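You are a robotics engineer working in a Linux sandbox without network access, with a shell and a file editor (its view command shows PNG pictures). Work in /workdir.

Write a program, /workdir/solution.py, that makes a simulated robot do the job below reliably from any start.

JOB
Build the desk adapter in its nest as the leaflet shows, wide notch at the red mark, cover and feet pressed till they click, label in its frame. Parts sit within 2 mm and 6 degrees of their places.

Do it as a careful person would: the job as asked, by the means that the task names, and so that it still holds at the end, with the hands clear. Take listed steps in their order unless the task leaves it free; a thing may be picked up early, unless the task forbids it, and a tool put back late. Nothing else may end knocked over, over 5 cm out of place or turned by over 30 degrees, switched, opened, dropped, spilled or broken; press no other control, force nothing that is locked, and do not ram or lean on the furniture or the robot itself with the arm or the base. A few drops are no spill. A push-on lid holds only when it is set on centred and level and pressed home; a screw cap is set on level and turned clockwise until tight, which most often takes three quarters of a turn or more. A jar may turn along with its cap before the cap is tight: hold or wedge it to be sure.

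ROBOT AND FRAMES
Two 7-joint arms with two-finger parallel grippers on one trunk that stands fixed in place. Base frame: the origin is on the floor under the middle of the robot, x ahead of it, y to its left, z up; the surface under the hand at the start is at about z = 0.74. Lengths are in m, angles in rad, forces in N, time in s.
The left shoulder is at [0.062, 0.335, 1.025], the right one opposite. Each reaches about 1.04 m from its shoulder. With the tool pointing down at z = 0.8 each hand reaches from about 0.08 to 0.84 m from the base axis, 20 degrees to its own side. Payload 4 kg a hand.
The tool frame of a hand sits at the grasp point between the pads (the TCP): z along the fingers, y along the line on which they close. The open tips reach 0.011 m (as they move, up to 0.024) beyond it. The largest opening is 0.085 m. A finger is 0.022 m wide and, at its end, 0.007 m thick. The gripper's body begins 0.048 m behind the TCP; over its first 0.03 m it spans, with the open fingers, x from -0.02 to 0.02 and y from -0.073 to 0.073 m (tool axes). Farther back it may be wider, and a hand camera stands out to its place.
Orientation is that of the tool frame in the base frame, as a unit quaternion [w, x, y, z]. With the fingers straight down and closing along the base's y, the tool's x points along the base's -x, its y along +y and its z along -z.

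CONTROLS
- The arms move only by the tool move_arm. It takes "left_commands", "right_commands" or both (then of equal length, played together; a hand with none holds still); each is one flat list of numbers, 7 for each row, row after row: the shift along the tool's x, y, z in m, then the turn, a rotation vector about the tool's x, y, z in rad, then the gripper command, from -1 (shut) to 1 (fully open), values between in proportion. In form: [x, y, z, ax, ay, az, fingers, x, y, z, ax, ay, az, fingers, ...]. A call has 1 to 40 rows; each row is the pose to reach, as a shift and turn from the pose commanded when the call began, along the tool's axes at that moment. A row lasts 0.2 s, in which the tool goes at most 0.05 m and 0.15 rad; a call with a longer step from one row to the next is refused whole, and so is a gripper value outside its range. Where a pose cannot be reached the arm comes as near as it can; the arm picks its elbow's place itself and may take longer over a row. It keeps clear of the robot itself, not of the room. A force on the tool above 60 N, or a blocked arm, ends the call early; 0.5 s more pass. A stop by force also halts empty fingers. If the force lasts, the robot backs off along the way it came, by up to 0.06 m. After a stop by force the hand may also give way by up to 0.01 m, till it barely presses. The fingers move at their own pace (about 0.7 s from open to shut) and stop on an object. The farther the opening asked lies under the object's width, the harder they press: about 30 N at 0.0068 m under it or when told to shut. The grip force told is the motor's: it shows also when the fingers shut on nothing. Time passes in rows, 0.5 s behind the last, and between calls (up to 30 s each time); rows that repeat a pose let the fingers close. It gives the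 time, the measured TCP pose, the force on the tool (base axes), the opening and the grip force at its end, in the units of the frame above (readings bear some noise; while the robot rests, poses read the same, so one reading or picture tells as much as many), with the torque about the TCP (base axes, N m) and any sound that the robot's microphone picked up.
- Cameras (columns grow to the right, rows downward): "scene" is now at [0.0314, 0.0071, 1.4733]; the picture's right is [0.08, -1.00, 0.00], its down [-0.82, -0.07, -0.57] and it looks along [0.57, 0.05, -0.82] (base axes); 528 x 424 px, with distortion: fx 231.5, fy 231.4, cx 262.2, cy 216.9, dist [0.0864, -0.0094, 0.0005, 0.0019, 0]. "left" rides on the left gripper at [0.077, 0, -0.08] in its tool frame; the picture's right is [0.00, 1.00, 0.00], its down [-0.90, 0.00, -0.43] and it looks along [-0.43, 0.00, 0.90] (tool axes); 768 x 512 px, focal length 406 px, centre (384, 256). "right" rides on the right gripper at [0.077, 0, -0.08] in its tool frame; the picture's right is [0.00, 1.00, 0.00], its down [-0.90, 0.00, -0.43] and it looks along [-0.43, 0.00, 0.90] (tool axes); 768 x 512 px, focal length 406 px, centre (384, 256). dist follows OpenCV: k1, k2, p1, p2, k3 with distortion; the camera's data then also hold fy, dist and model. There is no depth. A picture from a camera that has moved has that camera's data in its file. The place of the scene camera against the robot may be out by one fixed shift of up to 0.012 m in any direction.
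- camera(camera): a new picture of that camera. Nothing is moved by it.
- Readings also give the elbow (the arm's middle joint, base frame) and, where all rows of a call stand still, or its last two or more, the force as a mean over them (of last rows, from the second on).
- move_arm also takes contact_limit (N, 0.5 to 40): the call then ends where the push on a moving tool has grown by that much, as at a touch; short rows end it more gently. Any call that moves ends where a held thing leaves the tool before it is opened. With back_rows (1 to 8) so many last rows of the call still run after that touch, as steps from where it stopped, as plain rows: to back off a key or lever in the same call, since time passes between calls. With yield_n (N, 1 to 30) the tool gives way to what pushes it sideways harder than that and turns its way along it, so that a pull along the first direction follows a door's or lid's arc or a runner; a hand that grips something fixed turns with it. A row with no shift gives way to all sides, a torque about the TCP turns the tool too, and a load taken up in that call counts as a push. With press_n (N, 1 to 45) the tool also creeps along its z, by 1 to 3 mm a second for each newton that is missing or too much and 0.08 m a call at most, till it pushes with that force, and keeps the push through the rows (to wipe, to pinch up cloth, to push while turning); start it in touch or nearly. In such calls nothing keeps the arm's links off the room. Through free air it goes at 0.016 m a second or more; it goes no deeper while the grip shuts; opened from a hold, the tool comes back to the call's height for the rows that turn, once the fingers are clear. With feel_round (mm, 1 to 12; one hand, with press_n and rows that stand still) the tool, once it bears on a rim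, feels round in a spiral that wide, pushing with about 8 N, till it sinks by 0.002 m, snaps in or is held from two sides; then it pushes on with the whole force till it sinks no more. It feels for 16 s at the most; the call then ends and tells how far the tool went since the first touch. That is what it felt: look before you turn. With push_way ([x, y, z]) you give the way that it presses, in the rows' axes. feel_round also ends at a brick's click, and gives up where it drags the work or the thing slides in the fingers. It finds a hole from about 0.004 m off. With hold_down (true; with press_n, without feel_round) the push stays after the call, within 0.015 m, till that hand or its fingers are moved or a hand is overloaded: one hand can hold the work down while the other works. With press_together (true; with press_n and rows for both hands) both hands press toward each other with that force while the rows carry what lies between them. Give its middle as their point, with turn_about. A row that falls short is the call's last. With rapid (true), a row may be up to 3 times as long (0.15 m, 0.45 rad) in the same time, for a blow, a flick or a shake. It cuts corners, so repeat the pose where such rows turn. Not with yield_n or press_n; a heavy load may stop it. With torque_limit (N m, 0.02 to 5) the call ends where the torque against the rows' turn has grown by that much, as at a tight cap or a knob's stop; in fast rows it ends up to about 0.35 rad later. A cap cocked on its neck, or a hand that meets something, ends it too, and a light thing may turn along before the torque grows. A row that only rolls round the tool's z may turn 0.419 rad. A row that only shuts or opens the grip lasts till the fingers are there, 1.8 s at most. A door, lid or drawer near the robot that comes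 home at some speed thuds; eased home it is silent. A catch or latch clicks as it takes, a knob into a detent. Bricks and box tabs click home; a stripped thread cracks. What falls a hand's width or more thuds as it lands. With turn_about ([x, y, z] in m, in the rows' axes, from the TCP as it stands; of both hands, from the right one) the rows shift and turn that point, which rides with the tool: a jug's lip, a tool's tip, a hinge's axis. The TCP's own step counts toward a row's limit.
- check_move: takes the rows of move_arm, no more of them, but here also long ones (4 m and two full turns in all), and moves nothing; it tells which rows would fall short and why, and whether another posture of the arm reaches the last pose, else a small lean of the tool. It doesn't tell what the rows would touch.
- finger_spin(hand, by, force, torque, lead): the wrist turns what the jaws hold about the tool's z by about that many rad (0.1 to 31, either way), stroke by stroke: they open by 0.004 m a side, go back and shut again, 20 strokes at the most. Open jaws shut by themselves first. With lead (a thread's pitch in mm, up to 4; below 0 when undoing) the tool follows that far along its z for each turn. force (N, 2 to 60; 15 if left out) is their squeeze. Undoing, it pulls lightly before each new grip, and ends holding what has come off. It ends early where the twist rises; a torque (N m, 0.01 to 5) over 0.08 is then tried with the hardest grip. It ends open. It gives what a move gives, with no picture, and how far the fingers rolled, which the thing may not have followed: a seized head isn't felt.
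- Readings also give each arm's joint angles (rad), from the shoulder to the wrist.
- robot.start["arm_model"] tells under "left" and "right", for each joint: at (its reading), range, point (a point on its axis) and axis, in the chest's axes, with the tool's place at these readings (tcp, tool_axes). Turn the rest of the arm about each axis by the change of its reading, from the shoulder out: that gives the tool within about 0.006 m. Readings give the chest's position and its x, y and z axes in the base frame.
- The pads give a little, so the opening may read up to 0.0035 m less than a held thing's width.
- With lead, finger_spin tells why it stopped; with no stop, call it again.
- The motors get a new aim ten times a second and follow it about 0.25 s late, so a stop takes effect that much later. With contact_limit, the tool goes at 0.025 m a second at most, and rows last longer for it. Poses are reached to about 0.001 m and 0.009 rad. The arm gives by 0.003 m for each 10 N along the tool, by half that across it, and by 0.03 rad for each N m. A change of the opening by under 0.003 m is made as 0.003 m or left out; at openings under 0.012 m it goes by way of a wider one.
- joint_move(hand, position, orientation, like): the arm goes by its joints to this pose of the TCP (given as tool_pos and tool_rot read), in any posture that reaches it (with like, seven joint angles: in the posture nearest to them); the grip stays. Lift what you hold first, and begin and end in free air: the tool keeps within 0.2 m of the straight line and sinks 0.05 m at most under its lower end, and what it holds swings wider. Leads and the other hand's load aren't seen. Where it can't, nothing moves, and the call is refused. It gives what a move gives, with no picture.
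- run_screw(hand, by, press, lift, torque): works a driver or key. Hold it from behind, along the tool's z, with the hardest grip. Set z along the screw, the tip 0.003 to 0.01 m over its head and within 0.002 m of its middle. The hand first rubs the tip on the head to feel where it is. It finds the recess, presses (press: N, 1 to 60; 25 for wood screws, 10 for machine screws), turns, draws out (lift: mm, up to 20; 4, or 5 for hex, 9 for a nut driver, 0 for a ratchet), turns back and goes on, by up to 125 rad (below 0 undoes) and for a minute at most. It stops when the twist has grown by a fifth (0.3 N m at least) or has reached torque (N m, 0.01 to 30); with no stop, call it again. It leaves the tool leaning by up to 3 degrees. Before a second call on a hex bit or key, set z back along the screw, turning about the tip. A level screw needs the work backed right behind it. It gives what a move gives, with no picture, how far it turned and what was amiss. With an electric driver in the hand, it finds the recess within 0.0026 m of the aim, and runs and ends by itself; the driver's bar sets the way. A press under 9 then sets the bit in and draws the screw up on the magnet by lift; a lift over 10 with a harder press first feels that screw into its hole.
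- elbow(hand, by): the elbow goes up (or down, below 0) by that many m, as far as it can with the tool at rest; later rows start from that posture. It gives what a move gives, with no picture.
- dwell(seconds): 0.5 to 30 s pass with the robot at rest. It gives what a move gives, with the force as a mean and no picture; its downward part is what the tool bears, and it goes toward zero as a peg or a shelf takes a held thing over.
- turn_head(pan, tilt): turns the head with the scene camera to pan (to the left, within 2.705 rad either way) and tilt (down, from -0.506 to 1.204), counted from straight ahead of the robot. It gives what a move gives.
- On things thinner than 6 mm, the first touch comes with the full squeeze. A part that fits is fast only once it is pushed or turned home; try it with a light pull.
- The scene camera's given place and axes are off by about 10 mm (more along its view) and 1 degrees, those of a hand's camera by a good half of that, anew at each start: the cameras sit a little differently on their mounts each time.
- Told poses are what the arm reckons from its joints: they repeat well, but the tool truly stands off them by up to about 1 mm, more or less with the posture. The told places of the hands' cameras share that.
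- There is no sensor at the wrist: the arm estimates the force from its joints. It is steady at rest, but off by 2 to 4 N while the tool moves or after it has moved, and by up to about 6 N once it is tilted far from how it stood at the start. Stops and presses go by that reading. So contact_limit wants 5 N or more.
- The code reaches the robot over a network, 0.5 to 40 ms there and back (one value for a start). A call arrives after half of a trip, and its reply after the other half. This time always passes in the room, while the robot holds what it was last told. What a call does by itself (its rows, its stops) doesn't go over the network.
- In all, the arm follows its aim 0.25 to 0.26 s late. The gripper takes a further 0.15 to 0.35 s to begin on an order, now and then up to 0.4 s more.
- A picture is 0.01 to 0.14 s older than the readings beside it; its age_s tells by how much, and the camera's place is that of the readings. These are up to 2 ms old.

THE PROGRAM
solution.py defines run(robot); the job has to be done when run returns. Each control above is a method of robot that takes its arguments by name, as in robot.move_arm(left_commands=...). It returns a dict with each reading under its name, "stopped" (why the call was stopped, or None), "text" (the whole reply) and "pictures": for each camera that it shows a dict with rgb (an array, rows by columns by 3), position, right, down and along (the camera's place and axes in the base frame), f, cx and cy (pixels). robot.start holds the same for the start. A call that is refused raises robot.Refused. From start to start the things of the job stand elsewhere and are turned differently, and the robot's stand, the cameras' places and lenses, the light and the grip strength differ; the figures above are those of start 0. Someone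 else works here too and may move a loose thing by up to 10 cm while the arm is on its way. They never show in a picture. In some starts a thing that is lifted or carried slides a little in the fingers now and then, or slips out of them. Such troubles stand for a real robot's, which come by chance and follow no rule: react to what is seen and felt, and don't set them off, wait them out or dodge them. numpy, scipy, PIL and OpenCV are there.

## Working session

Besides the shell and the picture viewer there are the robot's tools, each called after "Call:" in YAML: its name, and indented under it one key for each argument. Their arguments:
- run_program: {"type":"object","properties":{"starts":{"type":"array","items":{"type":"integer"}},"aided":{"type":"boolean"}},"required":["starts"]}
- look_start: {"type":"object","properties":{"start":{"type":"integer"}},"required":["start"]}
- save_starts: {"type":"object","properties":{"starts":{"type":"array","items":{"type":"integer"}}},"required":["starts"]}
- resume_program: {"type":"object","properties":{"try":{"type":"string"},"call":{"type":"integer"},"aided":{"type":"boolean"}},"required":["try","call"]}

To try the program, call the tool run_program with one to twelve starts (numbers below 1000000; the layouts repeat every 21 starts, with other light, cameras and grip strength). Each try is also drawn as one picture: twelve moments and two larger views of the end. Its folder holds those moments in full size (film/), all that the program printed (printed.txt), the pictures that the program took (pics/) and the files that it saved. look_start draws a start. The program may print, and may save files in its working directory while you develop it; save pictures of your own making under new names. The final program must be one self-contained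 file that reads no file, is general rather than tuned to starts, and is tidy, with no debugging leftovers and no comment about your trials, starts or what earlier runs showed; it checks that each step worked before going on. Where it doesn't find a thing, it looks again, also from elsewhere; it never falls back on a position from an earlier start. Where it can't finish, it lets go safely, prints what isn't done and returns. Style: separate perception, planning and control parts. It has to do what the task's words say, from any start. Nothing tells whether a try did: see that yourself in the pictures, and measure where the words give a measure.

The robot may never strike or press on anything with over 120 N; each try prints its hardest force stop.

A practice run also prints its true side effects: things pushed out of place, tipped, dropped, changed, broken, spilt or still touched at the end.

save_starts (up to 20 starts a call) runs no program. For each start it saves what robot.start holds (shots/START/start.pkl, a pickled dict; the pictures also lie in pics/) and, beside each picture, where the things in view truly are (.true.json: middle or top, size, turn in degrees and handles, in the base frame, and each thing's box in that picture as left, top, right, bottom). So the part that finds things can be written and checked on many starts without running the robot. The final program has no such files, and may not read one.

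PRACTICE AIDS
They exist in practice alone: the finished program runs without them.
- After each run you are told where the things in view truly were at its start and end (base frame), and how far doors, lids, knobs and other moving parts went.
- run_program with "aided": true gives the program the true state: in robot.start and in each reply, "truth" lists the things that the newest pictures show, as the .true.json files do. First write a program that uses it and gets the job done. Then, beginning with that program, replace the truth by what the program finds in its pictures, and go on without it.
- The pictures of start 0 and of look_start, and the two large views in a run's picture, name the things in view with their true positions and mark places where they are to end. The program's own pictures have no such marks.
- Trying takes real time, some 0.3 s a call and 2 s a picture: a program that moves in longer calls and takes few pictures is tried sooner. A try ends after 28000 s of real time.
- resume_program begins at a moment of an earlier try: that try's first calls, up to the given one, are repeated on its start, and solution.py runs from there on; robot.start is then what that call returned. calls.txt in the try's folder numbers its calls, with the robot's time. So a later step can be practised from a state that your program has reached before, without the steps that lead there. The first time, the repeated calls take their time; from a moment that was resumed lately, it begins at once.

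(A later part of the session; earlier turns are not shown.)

```bash
cd /workdir/dev; cat src/41_grips.py
```

```text
HOVER = 0.05  # height over a grip from which the hand looks and comes down
LEANS = np.array([0, 8, -8, 15, -15, 22, -22, 30, -30, 38, -38]) * DEG


@dataclass(eq=False)
class Move:
    """One carry of a thing by one hand."""
    side: str
    thing: Thing
    start: np.ndarray  # the thing's pose, as that one of its equal poses to which the grip applies
    grip: np.ndarray  # the tool's pose in the frame of the held thing
    width: float
    opening: float
    goal: np.ndarray
    final: bool = True
    rough: bool = False  # whether the thing may turn in the jaws as they close

    @property
    def take(self):
        return self.start @ self.grip


@dataclass(eq=False)
class Rake:
    """A pull that brings a thing nearer: the tool's poses at its beginning and at its end."""
    side: str
    thing: Thing
    begin: np.ndarray
    end: np.ndarray
    opening: float = 0.025


@dataclass(eq=False)
class Pinch:
    """How the label is carried: by which hand, watched by which, and the tool's pose in the label's frame."""
    side: str
    watcher: str
    grip: np.ndarray
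    edge: float  # the sign of the label's x at the edge that is held
    opening: float = 0.016

    @property
    def far(self):
        """The middle of the edge that isn't held, in the label's frame."""
        return frame(-self.edge * LABEL.face[0] * EX)

    def slanted(self, place):
        """The label with its far edge on its place, and the held edge high enough for the lower finger."""
        return place @ self.far @ frame(R=turn(-self.edge * 22 * DEG * EY)) @ inv(self.far)

    def watcher_axes(self, T):
        return hand_axes(yaw_of(T) + np.pi * (self.edge < 0), 25 * DEG)

    def watching(self, T):
        """The watcher's tool pose with its camera straight over a label at T, leaning away from the other hand."""
        R = self.watcher_axes(T)
        return frame(T[:3, 3] + 0.18 * EZ - R @ MOUNT[:3, 3], R)


def fingertip_on(point, R):
    """The tool pose with the axes R in which the shut finger tips, whose corners are round, stand on this point."""
    corner = -5.8 * MM * np.sign(round(R[2, 0], 2)) * R[:, 0] + (tip_beyond(0) - 5.1 * MM) * R[:, 2]
    return frame(point - corner + 5.1 * MM * EZ, R)


def equal_poses(kind, T):
    """The poses that can't be told from T. A round thing that lies has only two with its x level."""
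    if kind.alike == 0 and abs(T[2, 2]) < 0.95:
        T = T @ flat(0, 0, 0, np.arctan2(-T[2, 0], T[2, 1]))
    count = kind.alike or (16 if abs(T[2, 2]) >= 0.95 else 2)
    return [T @ flat(0, 0, 0, 2 * np.pi * k / count) for k in range(count)]


def pad_drop(R, width):
    """How far the pads reach under the middle of their ends when the tool has these axes."""
    across, along = abs(R[2, 0]), abs(R[2, 2])
    return 5.8 * MM * across + 5.1 * MM * (np.hypot(across, along) - along) + (width / 2 + 7 * MM) * abs(R[2, 1])


SEATS = grid((0.008, 0.001), (0.006, 0.00025)) + [0, 0.006]  # across the pads, and behind their ends


def seat_grip(kind, R, width, start, goal, level):
    """The deepest grip with the tool's axes R that keeps the pads off what is under the thing at both ends.

    Returns it in the thing's frame, with how well it holds, and how far over the goal it has to let go.
    """
    centre, spare = EZ * kind.hold[0], []
    for T in (start, goal):
        axes = T[:3, :3] @ R
        if tilt_of(T) < 0.3 and T[2, 3] > level + kind.stand - 3.5 * MM:
            room = kind.hold[0] - kind.hold[1]
        else:
            room = centre @ T[2, :3] - (solid_points(kind) @ T[2, :3]).min() - 0.7 * MM
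        spare.append(room - pad_drop(axes, width) + SEATS @ axes[2, [0, 2]])
    drop = np.maximum(0, -spare[1])
    fits = (spare[0] >= 0) & (drop <= (5 * MM if tilt_of(goal) > 0.3 else 0))
    merit = np.where(fits, SEATS[:, 1] - 0.6 * abs(SEATS[:, 0]) - 0.8 * drop, -np.inf)
    across, depth = SEATS[merit.argmax()]
    return frame(centre + across * R[:, 0] + (depth - tip_beyond(width) - MM) * R[:, 2], R), merit.max(), drop[merit.argmax()]


class Planner:
    """Chooses hands, grips, views and ways among the things on the bench."""

    def __init__(self, bench, linkages):
        self.bench, self.linkages = bench, linkages

    def room(self, T, width, *but):
        balls = balls_at(T, hand_balls(round(width, 3)))
        return min(clearance(balls, self.bench.solids(*but)), (balls[:, 2] - balls[:, 3]).min() - self.bench.level + MM)

    def opening(self, T, width, thing):
        """The opening round a thing of this width that leaves the fingers room both inside and outside."""
        solids = self.bench.solids(thing)
        return width + max(mm(16, 11, 6), key=lambda extra: extra / 10 + min(
            extra / 2, clearance(balls_at(T, hand_balls(round(width + extra, 3))), solids)))

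    def effort(self, side, T):
        """How hard it is for this arm to come down to the tool pose T."""
        linkage = self.linkages[side]
        if T[2, 2] > -0.4:
            return np.inf
        return max(linkage.strain(T), linkage.strain(raised(T, 0.03))) ** 2 + (tilt_of(-T) / (35 * DEG)) ** 2

    def options(self, thing, goals, axes):
        """Hands and grips that reach both the thing and one of the goals, whatever may be in the way."""
        kind, starts = thing.kind, equal_poses(thing.kind, thing.T)
        whole = LEANS if tilt_of(thing.T) + tilt_of(goals[0]) < 0.3 else np.arange(-180, 180, 10) * DEG
        for side, axis, back, lean in itertools.product(self.linkages, axes, (0, np.pi)[:1 + (kind.alike == 1)], whole):
            R = hand_axes(np.pi / 2 * (1 - axis) + back, lean)
            rough = frame(EZ * kind.hold[0] - 0.018 * R[:, 2], R)
            ends = [(self.effort(side, P @ rough), P) for P in goals if (P @ rough)[2, 2] < -0.4]
            ends = sorted((end for end in ends if end[0] < np.inf), key=lambda end: end[0])
            for T in starts if ends else ():
                cost = self.effort(side, T @ rough)
                if cost < np.inf:
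                    yield cost + ends[0][0], side, axis, R, T, ends

    def carry_to(self, thing, goals, axes):
        """The best move of the thing to one of the goals, and its cost; None if there is none."""
        kind, best = thing.kind, (np.inf, None)
        options = sorted(self.options(thing, goals, axes), key=lambda option: option[0])
        for shallower, (cost, side, axis, R, T, ends) in itertools.product((0, 1.3 * MM, 2.6 * MM), options):
            cost += shallower / MM
            if cost >= best[0]:
                continue
            width = kind.widths[axis]
            grip, merit, drop = seat_grip(kind, R, width, T, ends[0][1], self.bench.level)
            grip = backed(grip, shallower)
            if merit == -np.inf:
                continue
            opening = self.opening(T @ grip, width, thing)
            room = min(self.room(T @ grip, opening, thing), self.room(T @ grip, width, thing), 4 * MM)
            if room < 0.5 * MM:
                continue
            cost += (4 * MM - room) / (2 * MM) + 2 * (room < 1.2 * MM) + (width + 0.016 - opening) / 0.01
            cost += max(0, 3 * MM - merit) / (3 * MM)
            for effort, P in ((effort, raised(P, drop)) for effort, P in ends):
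                if cost + effort - ends[0][0] < best[0] and self.room(P @ grip, width + 0.005, thing) > 0:
                    best = cost + effort - ends[0][0], Move(side, thing, T, grip, width, opening, P)
        return best

    def rough_grips(self, thing):
        """Hands and tool poses that close on a small thing from any side, each with its cost and the width to span."""
        points, height = thing.points, thing.bottom + 0.7 * MM
        heights = [higher for higher in mm(0, 1.5, 3, 7, 12) if higher < max(4 * MM, (thing.top - height) / 2)]
        for side, heading, lean in itertools.product(self.linkages, np.arange(24) * 15 * DEG, LEANS):
            R = hand_axes(heading, lean)
            across = (points - thing.middle) @ R[:, 1]
            width, centre = np.ptp(across), thing.middle + (across.max() + across.min()) / 2 * R[:, 1]
            if width > 0.06:
                continue
            take = backed(frame((*centre[:2], height + pad_drop(R, width)), R), tip_beyond(width) + MM)
            cost = self.effort(side, take) + width / (5 * MM)
            if cost < np.inf:
                for aside, higher in itertools.product(np.array([0, 0.2, -0.2, 0.4, -0.4]) * min(width, 0.025), heights):
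                    shift = turn(EZ * heading) @ [aside, 0, higher]
                    yield cost + (abs(aside) + higher) / (4 * MM), side, frame(shift) @ take, width

    def retrieve(self, thing):
        """A move that takes a small thing out of a tight or awkward place to a free spot; None if there is none."""
        lying = frame(-thing.middle * [1, 1, 0] - thing.bottom * EZ) @ thing.T
        goals = [flat(*spot, k * np.pi / 4) @ lying for spot in self.free_spots(thing) for k in range(8)]
        best = np.inf, None
        for cost, side, take, width in sorted(self.rough_grips(thing), key=lambda option: option[0]):
            if cost >= best[0]:
                break
            room, grip = min(self.room(take, opening, thing) for opening in (width + 7 * MM, width)), inv(thing.T) @ take
            cost += max(0, 3 * MM - room) / MM
            if room > 0.3 * MM and cost < best[0]:
                reached = [goal for goal in goals if self.can_reach(side, goal @ grip, width + 7 * MM, thing)]
                if reached:
                    goal = min(reached, key=lambda goal: self.effort(side, goal @ grip))
                    best = cost, Move(side, thing, thing.T, grip, width, width + 7 * MM, goal, final=False, rough=True)
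        return best[1]

    def rake(self, thing):
        """A way to hook the fingers in or behind a thing and to draw it nearer; None if there is none."""
        side, linkage = min(self.linkages.items(), key=lambda item: norm(item[1].shoulder - thing.middle))
        bearing = np.arctan2(*(thing.middle - linkage.shoulder)[1::-1])
        body = balls_at(thing.T, shape_balls(thing.kind.shape))
        for length, aside in itertools.product((0.09, 0.06, 0.035), np.array([0, 15, -15, 30, -30]) * DEG):
            out = turn(EZ * (bearing + aside)) @ EX
            if min(clearance(body - [*out * s, 0], self.bench.solids(thing)) for s in np.linspace(0, length, 6)) < 4 * MM:
                continue
            for beyond, lean in itertools.product(np.arange(0, 0.1, 0.005), np.array([22, 30, 38, 46]) * DEG):
                R = hand_axes(bearing + aside, lean)
                tip = np.r_[(thing.middle + beyond * out)[:2], self.bench.level + 6 * MM + pad_drop(R, Rake.opening)]
                begin = frame(tip - (tip_beyond(Rake.opening) + MM) * R[:, 2], R)
                end = frame(-out * length) @ begin
                if self.effort(side, begin) < 2.2 and self.room(end, Rake.opening, thing) > 3 * MM and \
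                        min(self.room(raised(begin, height), Rake.opening) for height in (0, 0.01, 0.02)) > 2 * MM:
                    return Rake(side, thing, begin, end)
        return None

    def pressing(self, point):
        """The hand and the tool pose that best set the shut finger tips on a point."""
        poses = [fingertip_on(point, hand_axes(heading, lean)) for heading in np.arange(4) * np.pi / 2 for lean in LEANS]
        return min(itertools.product(self.linkages, poses), key=lambda pair: self.effort(*pair))

    def pinch(self, label, place):
        """How one hand, held level, takes the label by a long edge while the other watches; None if it can't."""
        best = np.inf, None
        for side, angle, y in itertools.product(self.linkages, np.array([0, 10, 20, 30]) * DEG, mm(-18, -21)):
            other = next(name for name in self.linkages if name != side)
            edge = np.sign((self.linkages[side].shoulder - self.linkages[other].shoulder) @ label.T[:3, 0])
            along = np.array([-edge * np.cos(angle), np.sin(angle), 0])
            R = np.stack([np.cross(edge * EZ, along), edge * EZ, along], 1)
            pinch = Pinch(side, other, frame([edge * 10 * MM, y, 0.7 * MM] - tip_beyond(0) * along, R), edge)
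            take, give = label.T @ pinch.grip, pinch.slanted(place) @ pinch.grip
            room = min(self.room(backed(take, back), pinch.opening, label, self.bench.the(FEEDER)) for back in (0, 0.02, 0.04))
            cost = sum(self.linkages[side].strain(T) for T in (take, backed(take, 0.04), give, backed(give, 0.04)))
            cost += sum(self.linkages[other].strain(pinch.watching(T)) for T in (label.T, place))
            cost += angle + (y < -20 * MM) / 2 + max(0, 1 - room / (8 * MM))
            cost += abs(self.linkages[side].angles(take)[4] - self.linkages[side].angles(give)[4]) ** 2
            if room > 3 * MM and self.room(take, pinch.opening, label) > MM and self.room(give, 0, label) > 0:
                best = min(best, (cost, pinch), key=lambda pair: pair[0])
        return best[1]

    def can_reach(self, side, T, width, thing):
        """Whether the hand that holds this thing can go to T."""
        return self.effort(side, T) < np.inf and self.room(T, width, thing) > -0.5 * MM

    def free_spots(self, thing):
        """Bare places on the bench, well away from all else, nearest to the middle between the arms first."""
        bench, reach = self.bench, norm(thing.kind.shape.bounds[1, :2]) + 0.025
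        left = norm((bench.cells - thing.middle)[..., :2], axis=-1) < reach
        gaps = cv2.distanceTransform(np.uint8((bench.bare > 0.5) | left), cv2.DIST_L2, 3) * 5 * MM
        middle = np.mean([linkage.shoulder for linkage in self.linkages.values()], 0) + 0.4 * EX
        spots = []
        for cell in sorted(bench.cells[gaps > reach], key=lambda cell: norm(cell - middle)):
            if all(norm(cell - spot) > 0.06 for spot in spots) and \
                    clearance(np.r_[cell, reach][None], bench.solids(thing)) > 0 and len(spots) < 5:
                spots.append(cell)
        return spots

    def relay(self, thing, step, tumble):
        """The best move that lays the thing down this way up on a free spot, and its cost."""
        kind, place = thing.kind, self.bench.place_for(step)
        rests = [flat(*spot[:2], 0, yaw_of(place) + k * np.pi / 4) @ resting(kind, self.bench.level, tumble)
                 for spot in self.free_spots(thing) for k in range(8)]
        if tumble == (0, 0) and kind.alike:
            rests = [T for T in rests if self.may_go_on(thing, T, step)]
        cost, move = self.carry_to(thing, rests, np.flatnonzero(kind.widths)) if rests else (np.inf, None)
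        return cost, move and replace(move, final=False)

    def may_go_on(self, thing, T, step):
        """Whether the thing, laid down at T, could then be set in its place with ease."""
        before, thing.T = thing.T, T
        cost = self.carry_to(thing, equal_poses(thing.kind, self.bench.place_for(step)), [step.jaws])[0]
        thing.T = before
        return cost < 2

    def next_move(self, thing, step):
        """The move that sets the thing in its place, or else one that rights it in part or brings it nearer."""
        cost, move = self.carry_to(thing, equal_poses(thing.kind, self.bench.place_for(step)), [step.jaws])
        if cost < 4:
            return move
        for tumble in sorted([(0, 0), *thing.kind.tumbles], key=norm):
            gain = tilt_of(thing.T) / DEG - norm(tumble)
            if gain > -20:
                extra, relay = self.relay(thing, step, tumble)
                if relay and (gain > 20 or extra < cost - 3):
                    return relay
        return move or self.retrieve(thing) or (self.rake(thing) if self.bench.carries(thing) else None)

    def put_aside(self, side, load):
        """Where the held thing can be stood on the bench as it is now held; None if nowhere."""
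        thing = load.thing
        rests = [flat(*spot[:2], height, k * np.pi / 4) @ resting(thing.kind, self.bench.level)
                 for height in (0, 3 * MM, 6 * MM) for spot in self.free_spots(thing) for k in range(8)]
        rests = [T for T in rests if self.can_reach(side, T @ inv(load.pose), load.width, thing)]
        return min(rests, key=lambda T: self.effort(side, T @ inv(load.pose)) + 300 * T[2, 3], default=None)

    def rest_pose(self, side):
        """Where a hand waits, out of the other's way."""
        shoulder = self.linkages[side].shoulder
        return frame(shoulder + [0.32, 0.12 * np.sign(shoulder[1]), -0.03], hand_axes(0))

    def view(self, point, eyes, arms, width=WIDEST):
        """The arm and the tool pose that best show the point from one of these eye points."""
        options = []
        for eye, heading, lean in itertools.product(eyes, np.arange(12) * 30 * DEG, np.array([-25, -10, 10, 25]) * DEG):
            R = hand_axes(heading, lean)
            T = frame(eye - R @ MOUNT[:3, 3], R)
            right, down, along = unit(carry(inv(T @ MOUNT), point))
            if abs(right) < 0.3 and -0.3 < down < 0.15 and along > 0:
                options += [(arm.linkage.strain(T) ** 2 + abs(arm.linkage.posture(T)[2] - arm.roll) / 3 + abs(lean)
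                             + np.hypot(right, down) + rank, arm, T) for rank, arm in enumerate(arms)]
        for cost, arm, T in sorted(options, key=lambda option: option[0]):
            if cost < np.inf and self.room(T, width) > 12 * MM:
                return arm, T
        return None, None

    def way(self, arm, T, load=None):
        """Poses that lead up, across and down to T, as low as is safe."""
        linkage, balls = arm.linkage, hand_balls(round(max(arm.opening, arm.width), 3))
        if load:
            balls = np.r_[balls, balls_at(load.pose, shape_balls(load.thing.kind.shape))]
        solids, ends = self.bench.solids(load and load.thing), (arm.aim, T)
        for height in min(end[2, 3] for end in ends) + np.arange(0, 0.3, 0.015):
            high = [linkage.within(raised(end, max(0.0, height - end[2, 3]))) for end in ends]
            across = [linkage.within(pose) for pose in linkage.sweep(*high, arm.roll)]
            if all(clearance(there, solids, rough=True) > 10 * MM and (there[:, 2] - there[:, 3]).min() > self.bench.level + 0.028
                   for there in (balls_at(pose, balls) for pose in across)):
                break
        return [*across, T]
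```

```bash
cd /workdir/dev; cat src/80_job.py src/61_hands.py
```

```text
# ============================================================================================= Job

SURVEYS = (((0.72, 0.30), (0.48, 0.28), (0.60, 0.06), (0.72, -0.18), (0.48, -0.14)),
           ((0.80, 0.42), (0.60, 0.40), (0.40, 0.10), (0.78, 0.10), (0.60, -0.32), (0.40, -0.28)))
ALL_ROUND = np.arange(12) * 30 * DEG


class GaveUp(Exception):
    pass


class Job:
    def __init__(self, robot):
        self.bench = Bench()
        self.hands = Hands(robot, self.bench)
        self.surveys, self.to_do = 0, [*STEPS, LABEL_STEP]

    def survey(self):
        """Looks the whole bench over, from other places than the last time."""
        pictures = {arm: [] if self.surveys else [arm.first_picture] for arm in self.hands.arms.values()}
        for x, y in SURVEYS[self.surveys % 2]:
            arm = self.hands.arms['left' if y > 0.05 else 'right']
            self.hands.go(arm, arm.linkage.within(frame((x - 0.036, y, self.bench.level + 0.27), hand_axes(0, 25 * DEG))), WIDEST)
            pictures[arm].append(arm.picture())
        if not self.surveys:
            for arm, own in pictures.items():
                arm.calibrate(own)
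        self.bench.map_out(sum(pictures.values(), []), upset=[step.kind for step in STEPS if self.surveys])
        self.surveys += 1

    def look_from(self, point, slant, distance=0.17, headings=ALL_ROUND, earlier=(), thing=None):
        """A picture of the point, from another side than the earlier ones; None if no hand gets there."""
        for tilt, farther in ((slant, 0), (slant / 2, 0.03), (slant + 0.2, 0.08)):
            eyes = [point + (distance + farther) * (turn(EZ * heading) @ turn(EY * tilt) @ EZ) for heading in headings]
            eyes = [eye for eye in eyes if all(unit((eye - point)[:2]) @ unit((p.eye - point)[:2]) < 0.4 for p in earlier)]
            picture = eyes and self.hands.look(point, self.bench.clearest(eyes, thing) if thing else eyes)
            if picture:
                return picture
        return None

    def look_about(self, kind, point):
        """Looks for a thing that was moved from this point, or has fallen near it."""
        bench, pictures = self.bench, []
        point, wanted = np.r_[point[:2], bench.level], bench.missing(kind)
        while len(pictures) < 2 and (picture := self.look_from(point, 20 * DEG, 0.26, earlier=pictures)):
            pictures.append(picture)
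            bench.forget_moved([picture])
            bench.seek(pictures, upset=[kind])
            if bench.missing(kind) < wanted:
                return
        if kind.widths and len(pictures) == 2:
            bench.things += filter(None, [search_near(bench, kind, point, pictures)])

    def orient_cover(self, cover):
        """Finds the cover's wide notch by looking at its ends."""
        evidence = 0.0
        for end, aside in ((1, 0), (-1, 0), (1, 0.5), (-1, 0.5)):
            headings = yaw_of(cover.T) + end * np.pi / 2 + aside + grid((0.3, 0.3))[:, 0]
            picture = self.look_from(carry(cover.T, EY * end * 0.055), 42 * DEG, headings=headings)
            if picture:
                evidence += notch_evidence(picture, judge(picture, COVER, cover.T, 4 * MM, 0).T)
            if end < 0 and abs(evidence) > 0.8:
                break
        cover.T, cover.margin = cover.T @ flat(0, 0, 0, np.pi * (evidence < 0)), abs(evidence)

    def look_close(self, thing, leniency):
        """Makes sure of a thing from near by. Returns whether it is there."""
        pictures, slant = [], (40 if thing.kind is FOOT or thing.fallen else 18) * DEG
        while len(pictures) < 3 and (picture := self.look_from(thing.middle, slant, earlier=pictures, thing=thing)):
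            pictures.append(picture)
            seen = examine(self.bench, thing, pictures)
            thing.T, thing.score, thing.margin = seen.T, seen.score, seen.margin
            sure = seen.score > SURE_SCORE and (seen.margin > 0.05 or thing.kind is COVER)
            if len(pictures) > thing.fallen and (sure or seen.score < LEAST_SCORE - 0.15):
                break
        there = thing.score > SURE_SCORE - 0.05 - leniency and not self.bench.is_double(thing)
        if not there:
            self.bench.things.remove(thing)
            self.bench.mistaken.append(thing)
            self.look_about(thing.kind, thing.middle)
        elif thing.kind is COVER:
            self.orient_cover(thing)
        return there

    def locate(self, kind):
        """A loose thing of this kind, just seen from near by; first any that lies on the work.

        The longer nothing better turns up, the poorer a likeness will do.
        """
        bench = self.bench
        for attempt in range(7):
            if not bench.loose(kind):
                self.survey()
            if not bench.loose(kind):
                bench.mistaken.clear()
                self.look_about(kind, bench.the(NEST).middle)
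            thing = max(bench.loose(kind), key=lambda thing: (not bench.carries(thing), thing.score), default=None)
            if thing and self.look_close(thing, 0.025 * attempt):
                return thing
        raise GaveUp(f'the {kind.name} was not found')

    def check(self, arm, thing, step):
        """Looks whether the part sits in its place; if in doubt, from other sides too."""
        pictures, good = [], False
        arm.grip(WIDEST)
        picture = arm.picture()
        while picture:
            sight_work(self.bench, picture, pictures)
            pictures.append(picture)
            good, fit = inspect(self.bench, thing, step, pictures)
            thing.T, thing.score = fit.T, fit.match
            picture = not good and len(pictures) < 3 and self.look_from(thing.middle, 30 * DEG, earlier=pictures, thing=thing)
        return good

    def is_home(self, thing, step):
        return sits_right(thing.kind, raised(thing.T, -step.snap), self.bench.place_for(step, thing.T))

    def confirm(self, thing, step, clicked):
        """Whether a part that was let go sits in its place. One that still has to click is pressed first."""
        good = self.check(self.hands.last, thing, step)
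        for harder in (10, 15):
            if step.press and not clicked and self.is_home(thing, step):
                clicked = self.hands.press(carry(thing.T, EZ * thing.kind.shape.bounds[1, 2]), step.press + harder)
                good = self.check(self.hands.last, thing, step)
        if step.press:
            return clicked or good and proud(thing.kind.shape, thing.T, self.bench.place_for(step, thing.T)) < MM
        return good

    def carry_out(self, move, step):
        """Makes one move toward a step. Returns whether the step is done."""
        hands, arm, thing = self.hands, self.hands.arms[move.side], move.thing
        if isinstance(move, Rake):
            hands.rake(move)
            self.find_again(thing)
        elif not hands.pick_up(move):
            thing.fallen = True
            if thing not in self.bench.things:
                self.look_about(thing.kind, thing.middle)
        elif not move.final:
            hands.lay_down(arm, move.goal)
            thing.fallen |= tilt_of(move.goal) > 0.3
            if move.rough:
                self.find_again(thing)
        elif hands.set_in(arm, step, move.goal):
            thing.fallen = True
            return self.confirm(thing, step, arm.clicked)
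        else:
            hands.put_aside(arm)
        return False

    def find_again(self, thing):
        self.bench.things.remove(thing)
        self.look_about(thing.kind, thing.middle)

    def advance(self, thing, step):
        """Does the next thing that brings this part to its place. Returns whether it is there."""
        if self.is_home(thing, step) and self.confirm(thing, step, False):
            return True
        move = self.hands.planner.next_move(thing, step)
        try:
            return bool(move) and self.carry_out(move, step)
        except Slipped as slip:
            self.hands.rise(slip.arm)
            self.find_again(slip.thing)
            return False

    def do(self, step):
        for attempt in range(24):
            if attempt % 8 == 7:
                self.survey()
            thing = self.locate(step.kind)
            if self.advance(thing, step):
                thing.built = True
                return
        raise GaveUp(f'the {step.kind.name} could not be set in')

    def take_label(self):
        """Draws the label off the feeder. Returns the two hands at work with it."""
        bench = self.bench
        for _ in range(4):
            label = Thing(LABEL, self.locate(FEEDER).T @ LABEL_ON_FEEDER)
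            bench.things.append(label)
            pinch = self.hands.planner.pinch(label, bench.place_for(LABEL_STEP))
            if pinch:
                work = Labelling(self.hands, label, pinch)
                if work.take():
                    return work
                work.withdraw()
            bench.things.remove(label)
            self.survey()
        raise GaveUp('the label could not be taken off the feeder')

    def stick_label(self):
        work = self.take_label()
        try:
            laid = work.lay()
        finally:
            work.withdraw()
        if not laid:
            raise GaveUp('the label was lost on its way')
        for y in mm(0, -18, 18):
            self.hands.press(carry(work.label.T, y * EY + MM * EZ), 15)
        if not self.check(self.hands.last, work.label, LABEL_STEP):
            raise GaveUp('the label does not lie true in its frame')

    def build(self):
        while self.bench.missing(NEST):
            if self.surveys == 4:
                raise GaveUp('the nest was not found')
            self.survey()
        for step in STEPS:
            self.do(step)
            self.to_do.remove(step)
        self.stick_label()
        self.to_do.remove(LABEL_STEP)


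def run(robot):
    job = Job(robot)
    try:
        job.build()
    except (GaveUp, Slipped, robot.Refused) as reason:
        print(f'Stopped: {reason}. Not done: {", ".join(step.kind.name for step in job.to_do)}.')
    job.hands.stand_clear()
SQUEEZE = 7 * MM  # how far under a thing's width the jaws are told to close


class Hands:
    """Both arms at work: one moves while the other waits aside."""

    def __init__(self, robot, bench):
        self.arms = {side: Arm(robot, side) for side in ('left', 'right')}
        self.bench, self.planner = bench, Planner(bench, {side: arm.linkage for side, arm in self.arms.items()})
        self.last = self.arms['left']

    def travel(self, arm, T):
        """Goes to T over all that is known to stand in the way, and higher if it meets something else."""
        for attempt in range(3):
            if arm.tangled and (attempt or not arm.load):
                clear = arm.linkage.within(raised(arm.aim, max(0, self.bench.level + 0.24 - arm.aim[2, 3])))
                arm.follow([clear], speed=0.12)
                arm.unfold(self.planner.rest_pose(arm.side))
            if arm.follow(self.planner.way(arm, T, arm.load)):
                return True
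            self.rise(arm, 0.03)
        return False

    def park(self, arm):
        T = self.planner.rest_pose(arm.side)
        if gap_between(arm.aim, T)[0] > 0.02:
            self.travel(arm, T)

    def go(self, arm, T, opening=None):
        for other in self.arms.values():
            if other is not arm:
                self.park(other)
        self.last, arm.opening = arm, arm.opening if opening is None else opening
        return self.travel(arm, T)

    def look(self, point, eyes):
        """A picture of the point from one of these eye points, by the hand that is nearer; None if none gets there."""
        arms = sorted(self.arms.values(), key=lambda arm: norm(arm.linkage.shoulder - point) - 0.08 * (arm is self.last))
        arm, T = self.planner.view(point, eyes, arms)
        if arm is None:
            return None
        self.go(arm, T, WIDEST)
        return arm.picture()

    def rise(self, arm, height=HOVER, speed=0.08):
        arm.follow([arm.linkage.within(raised(arm.aim, height))], speed=speed)

    def let_go(self, arm):
        arm.load = None
        arm.grip(min(WIDEST, arm.width + 6 * MM))
        self.rise(arm)

    def come_down(self, arm, T, over, sink=0.0):
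        """Goes down to T, or up to `sink` lower, feeling its way from this height over it. Returns whether it got there."""
        arm.follow([raised(T, over)], speed=0.08)
        if not arm.probe([raised(stepped(T, arm.lag), -sink)], 7, 0.015 if sink else 0.025):
            return arm.pose[2, 3] < T[2, 3] + 1.5 * MM
        if gap_between(arm.pose, T)[0] > MM and not sink:
            arm.follow([stepped(T, arm.lag)])
        return True

    def reach_for(self, arm, move):
        """Comes down round the thing, after a last look at it. Returns whether it is between the open fingers."""
        thing, bench = move.thing, self.bench
        self.go(arm, arm.linkage.within(raised(move.take, HOVER)), move.opening)
        picture = arm.picture()
        bench.update([picture])
        seen = judge(picture, thing.kind, move.start, 5 * MM, 0.1 if thing.kind.alike else 0, bench.screens(thing))
        if thing not in bench.things or seen.score < LEAST_SCORE - 0.1 or gap_between(seen.T, move.start)[0] > 6 * MM:
            return False
        thing.T = move.start = seen.T
        if self.planner.room(move.take, move.opening, thing) < -MM:
            return False
        tips = balls_at(move.take, hand_balls(round(move.width, 3)))[:, 2].min()
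        shallow = thing.top - tips < 4 * MM or thing.kind is FOOT and tilt_of(thing.T) > 2
        sink = tips - thing.bottom + 2.5 * MM if shallow else 0.0  # there the tips have to go right down
        if not self.come_down(arm, move.take, max(0.01, thing.top + 0.03 - move.take[2, 3]), sink):
            self.rise(arm)
            return False
        return True

    def pick_up(self, move):
        """Grips the thing and lifts it. Returns whether it has it."""
        arm = self.arms[move.side]
        if not self.reach_for(arm, move):
            return False
        arm.grip(0.0 if move.rough else move.width - SQUEEZE)
        width = max(arm.width + 1.5 * MM, 7 * MM) if move.rough else move.width
        if not arm.holds(width):
            self.let_go(arm)
            return False
        picture = arm.picture()
        arm.load = Load(move.thing, width, frame(step_between(arm.pose, move.take)[:3] * [1, 0, 1]) @ inv(move.grip))
        if not move.rough:
            arm.load.first_sight(picture, self.bench.screens(move.thing))
        self.rise(arm, 0.015, 0.05)
        return True

    def rake(self, rake):
        arm = self.arms[rake.side]
        self.go(arm, arm.linkage.within(raised(rake.begin, HOVER)), rake.opening)
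        if self.come_down(arm, rake.begin, 0.03):
            arm.probe([rake.end], 10, 0.025)
            pulled = (arm.pose - rake.begin)[:3, 3] * [1, 1, 0]
            arm.follow([frame(-unit(pulled) * 6 * MM) @ arm.aim], speed=0.05)
            rake.thing.T = frame(pulled - unit(pulled) * 8 * MM) @ rake.thing.T
        self.rise(arm)

    def sight_load(self, arm):
        picture = arm.picture()
        arm.load.sight(picture, self.bench.screens(arm.load.thing))
        return picture

    def lay_down(self, arm, goal):
        """Sets the held thing down on the bench."""
        self.go(arm, raised(goal @ inv(arm.load.pose), 0.03))
        self.sight_load(arm)
        thing, T = arm.load.thing, goal @ inv(arm.load.pose)
        arm.follow([raised(T, 8 * MM)], speed=0.05)
        arm.probe([raised(stepped(T, arm.lag), -2 * MM)], 5)
        self.let_go(arm)
        thing.T = raised(thing.T, self.bench.level - thing.bottom)

    def put_aside(self, arm):
        """Gets rid of the held thing: on a bare spot of the bench if it can, else gently where it is."""
        goal = self.planner.put_aside(arm.side, arm.load)
        if goal is not None:
            self.lay_down(arm, goal)
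        else:
            arm.probe([raised(arm.aim, -0.12)], 5, 0.025)
            self.let_go(arm)

    def sight_both(self, arm, step):
        """Sees the held thing and the nest in one picture. Returns the thing's place."""
        sight_work(self.bench, self.sight_load(arm))
        return self.bench.place_for(step, near=arm.load.thing.T)

    def line_up(self, arm, step, height):
        """Steers the held thing by sight to this height over its place. Returns the tool's aim for the place itself.

        Returns None if the hand doesn't get there, or the thing has slid so far that the fingers would find no room.
        """
        lags = []
        for first in (True, False):
            T = self.sight_both(arm, step) @ inv(arm.load.pose)
            lags.append(arm.lag)
            aim = stepped(T, np.mean(lags, 0))
            if not self.planner.can_reach(arm.side, raised(T, step.spare), arm.load.width, arm.load.thing) or \
                    first and not arm.follow([raised(aim, height)], speed=0.03):
                return None
        return aim

    def still_over(self, arm, step, spare):
        """How far the held thing stands over its place, 0 once that is under `spare` or it has clicked;
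        whether it has gone in with one end; and how far it stands aside."""
        place = self.sight_both(arm, step)
        height, off = proud(step.kind.shape, arm.load.thing.T, place), (arm.load.thing.T - place)[:3, 3]
        return 0.0 if arm.clicked or height < spare else height, height > off[2] + 1.5 * MM, norm(off[:2])

    def lower_in(self, arm, step):
        """Lowers the held thing and pushes it home. Where it catches, lifts it a little to aim anew, or feels round.

        Returns whether it is down.
        """
        wall = self.bench.the(step.base).T[:3, :3] @ step.wall
        course = [(step.entry + 2 * MM, -wall), (step.entry - MM, -wall), (step.entry / 2, wall), (-2 * MM, 0 * wall)]
        height, spare = step.entry + 4 * MM, step.snap + step.spare
        for attempt in range(6):
            aim = self.line_up(arm, step, height + 3 * MM)
            if aim is None:
                return False
            arm.probe([frame(shift + EZ * z) @ aim for z, shift in course if z < height], 7, 0.01)
            height, leans, aside = self.still_over(arm, step, spare)
            if not step.guided and aside > (0.8 + 0.15 * attempt) * MM:
                height = max(height, spare / 2)
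            for _ in range(2):
                if height and step.guided and (attempt or leans):
                    arm.feel_in(2, 13)
                    height = self.still_over(arm, step, spare)[0]
            if step.press and not height and not arm.clicked:
                arm.push(step.press)
                height = 0.0 if arm.clicked else self.still_over(arm, step, 1.2 * MM)[0]
                spare = min(spare, height - 0.5 * MM)
            if not height:
                return True
            self.rise(arm, 3 * MM, 0.03)
        return False

    def set_in(self, arm, step, goal):
        """Sets the held thing in its place and lets go. Returns False, still holding it, if it won't go down."""
        arm.clicked = False
        if not self.go(arm, raised(goal @ inv(arm.load.pose), step.entry + 0.015)) or not self.lower_in(arm, step):
            self.rise(arm, step.entry + 0.01, 0.03)
            return False
        self.let_go(arm)
        return True

    def press(self, point, force):
        """Presses down on a point with shut finger tips. Returns whether something clicked."""
        side, T = self.planner.pressing(point)
        arm = self.arms[side]
        arm.clicked = False
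        self.go(arm, raised(T, 0.025), 0.0)
        arm.follow([raised(T, 7 * MM)], speed=0.08)
        arm.probe([raised(stepped(T, arm.lag), -6 * MM)], 6, 0.01)
        arm.push(force)
        self.rise(arm)
        return arm.clicked

    def stand_clear(self):
        """Sets down whatever is still held, and takes both hands away from the work."""
        for arm in sorted(self.arms.values(), key=lambda arm: arm is not self.last):
            with suppress(Slipped, arm.robot.Refused):
                if arm.load and arm.load.thing.kind is not LABEL:
                    self.put_aside(arm)
            with suppress(Slipped, arm.robot.Refused):
                self.park(arm)
```

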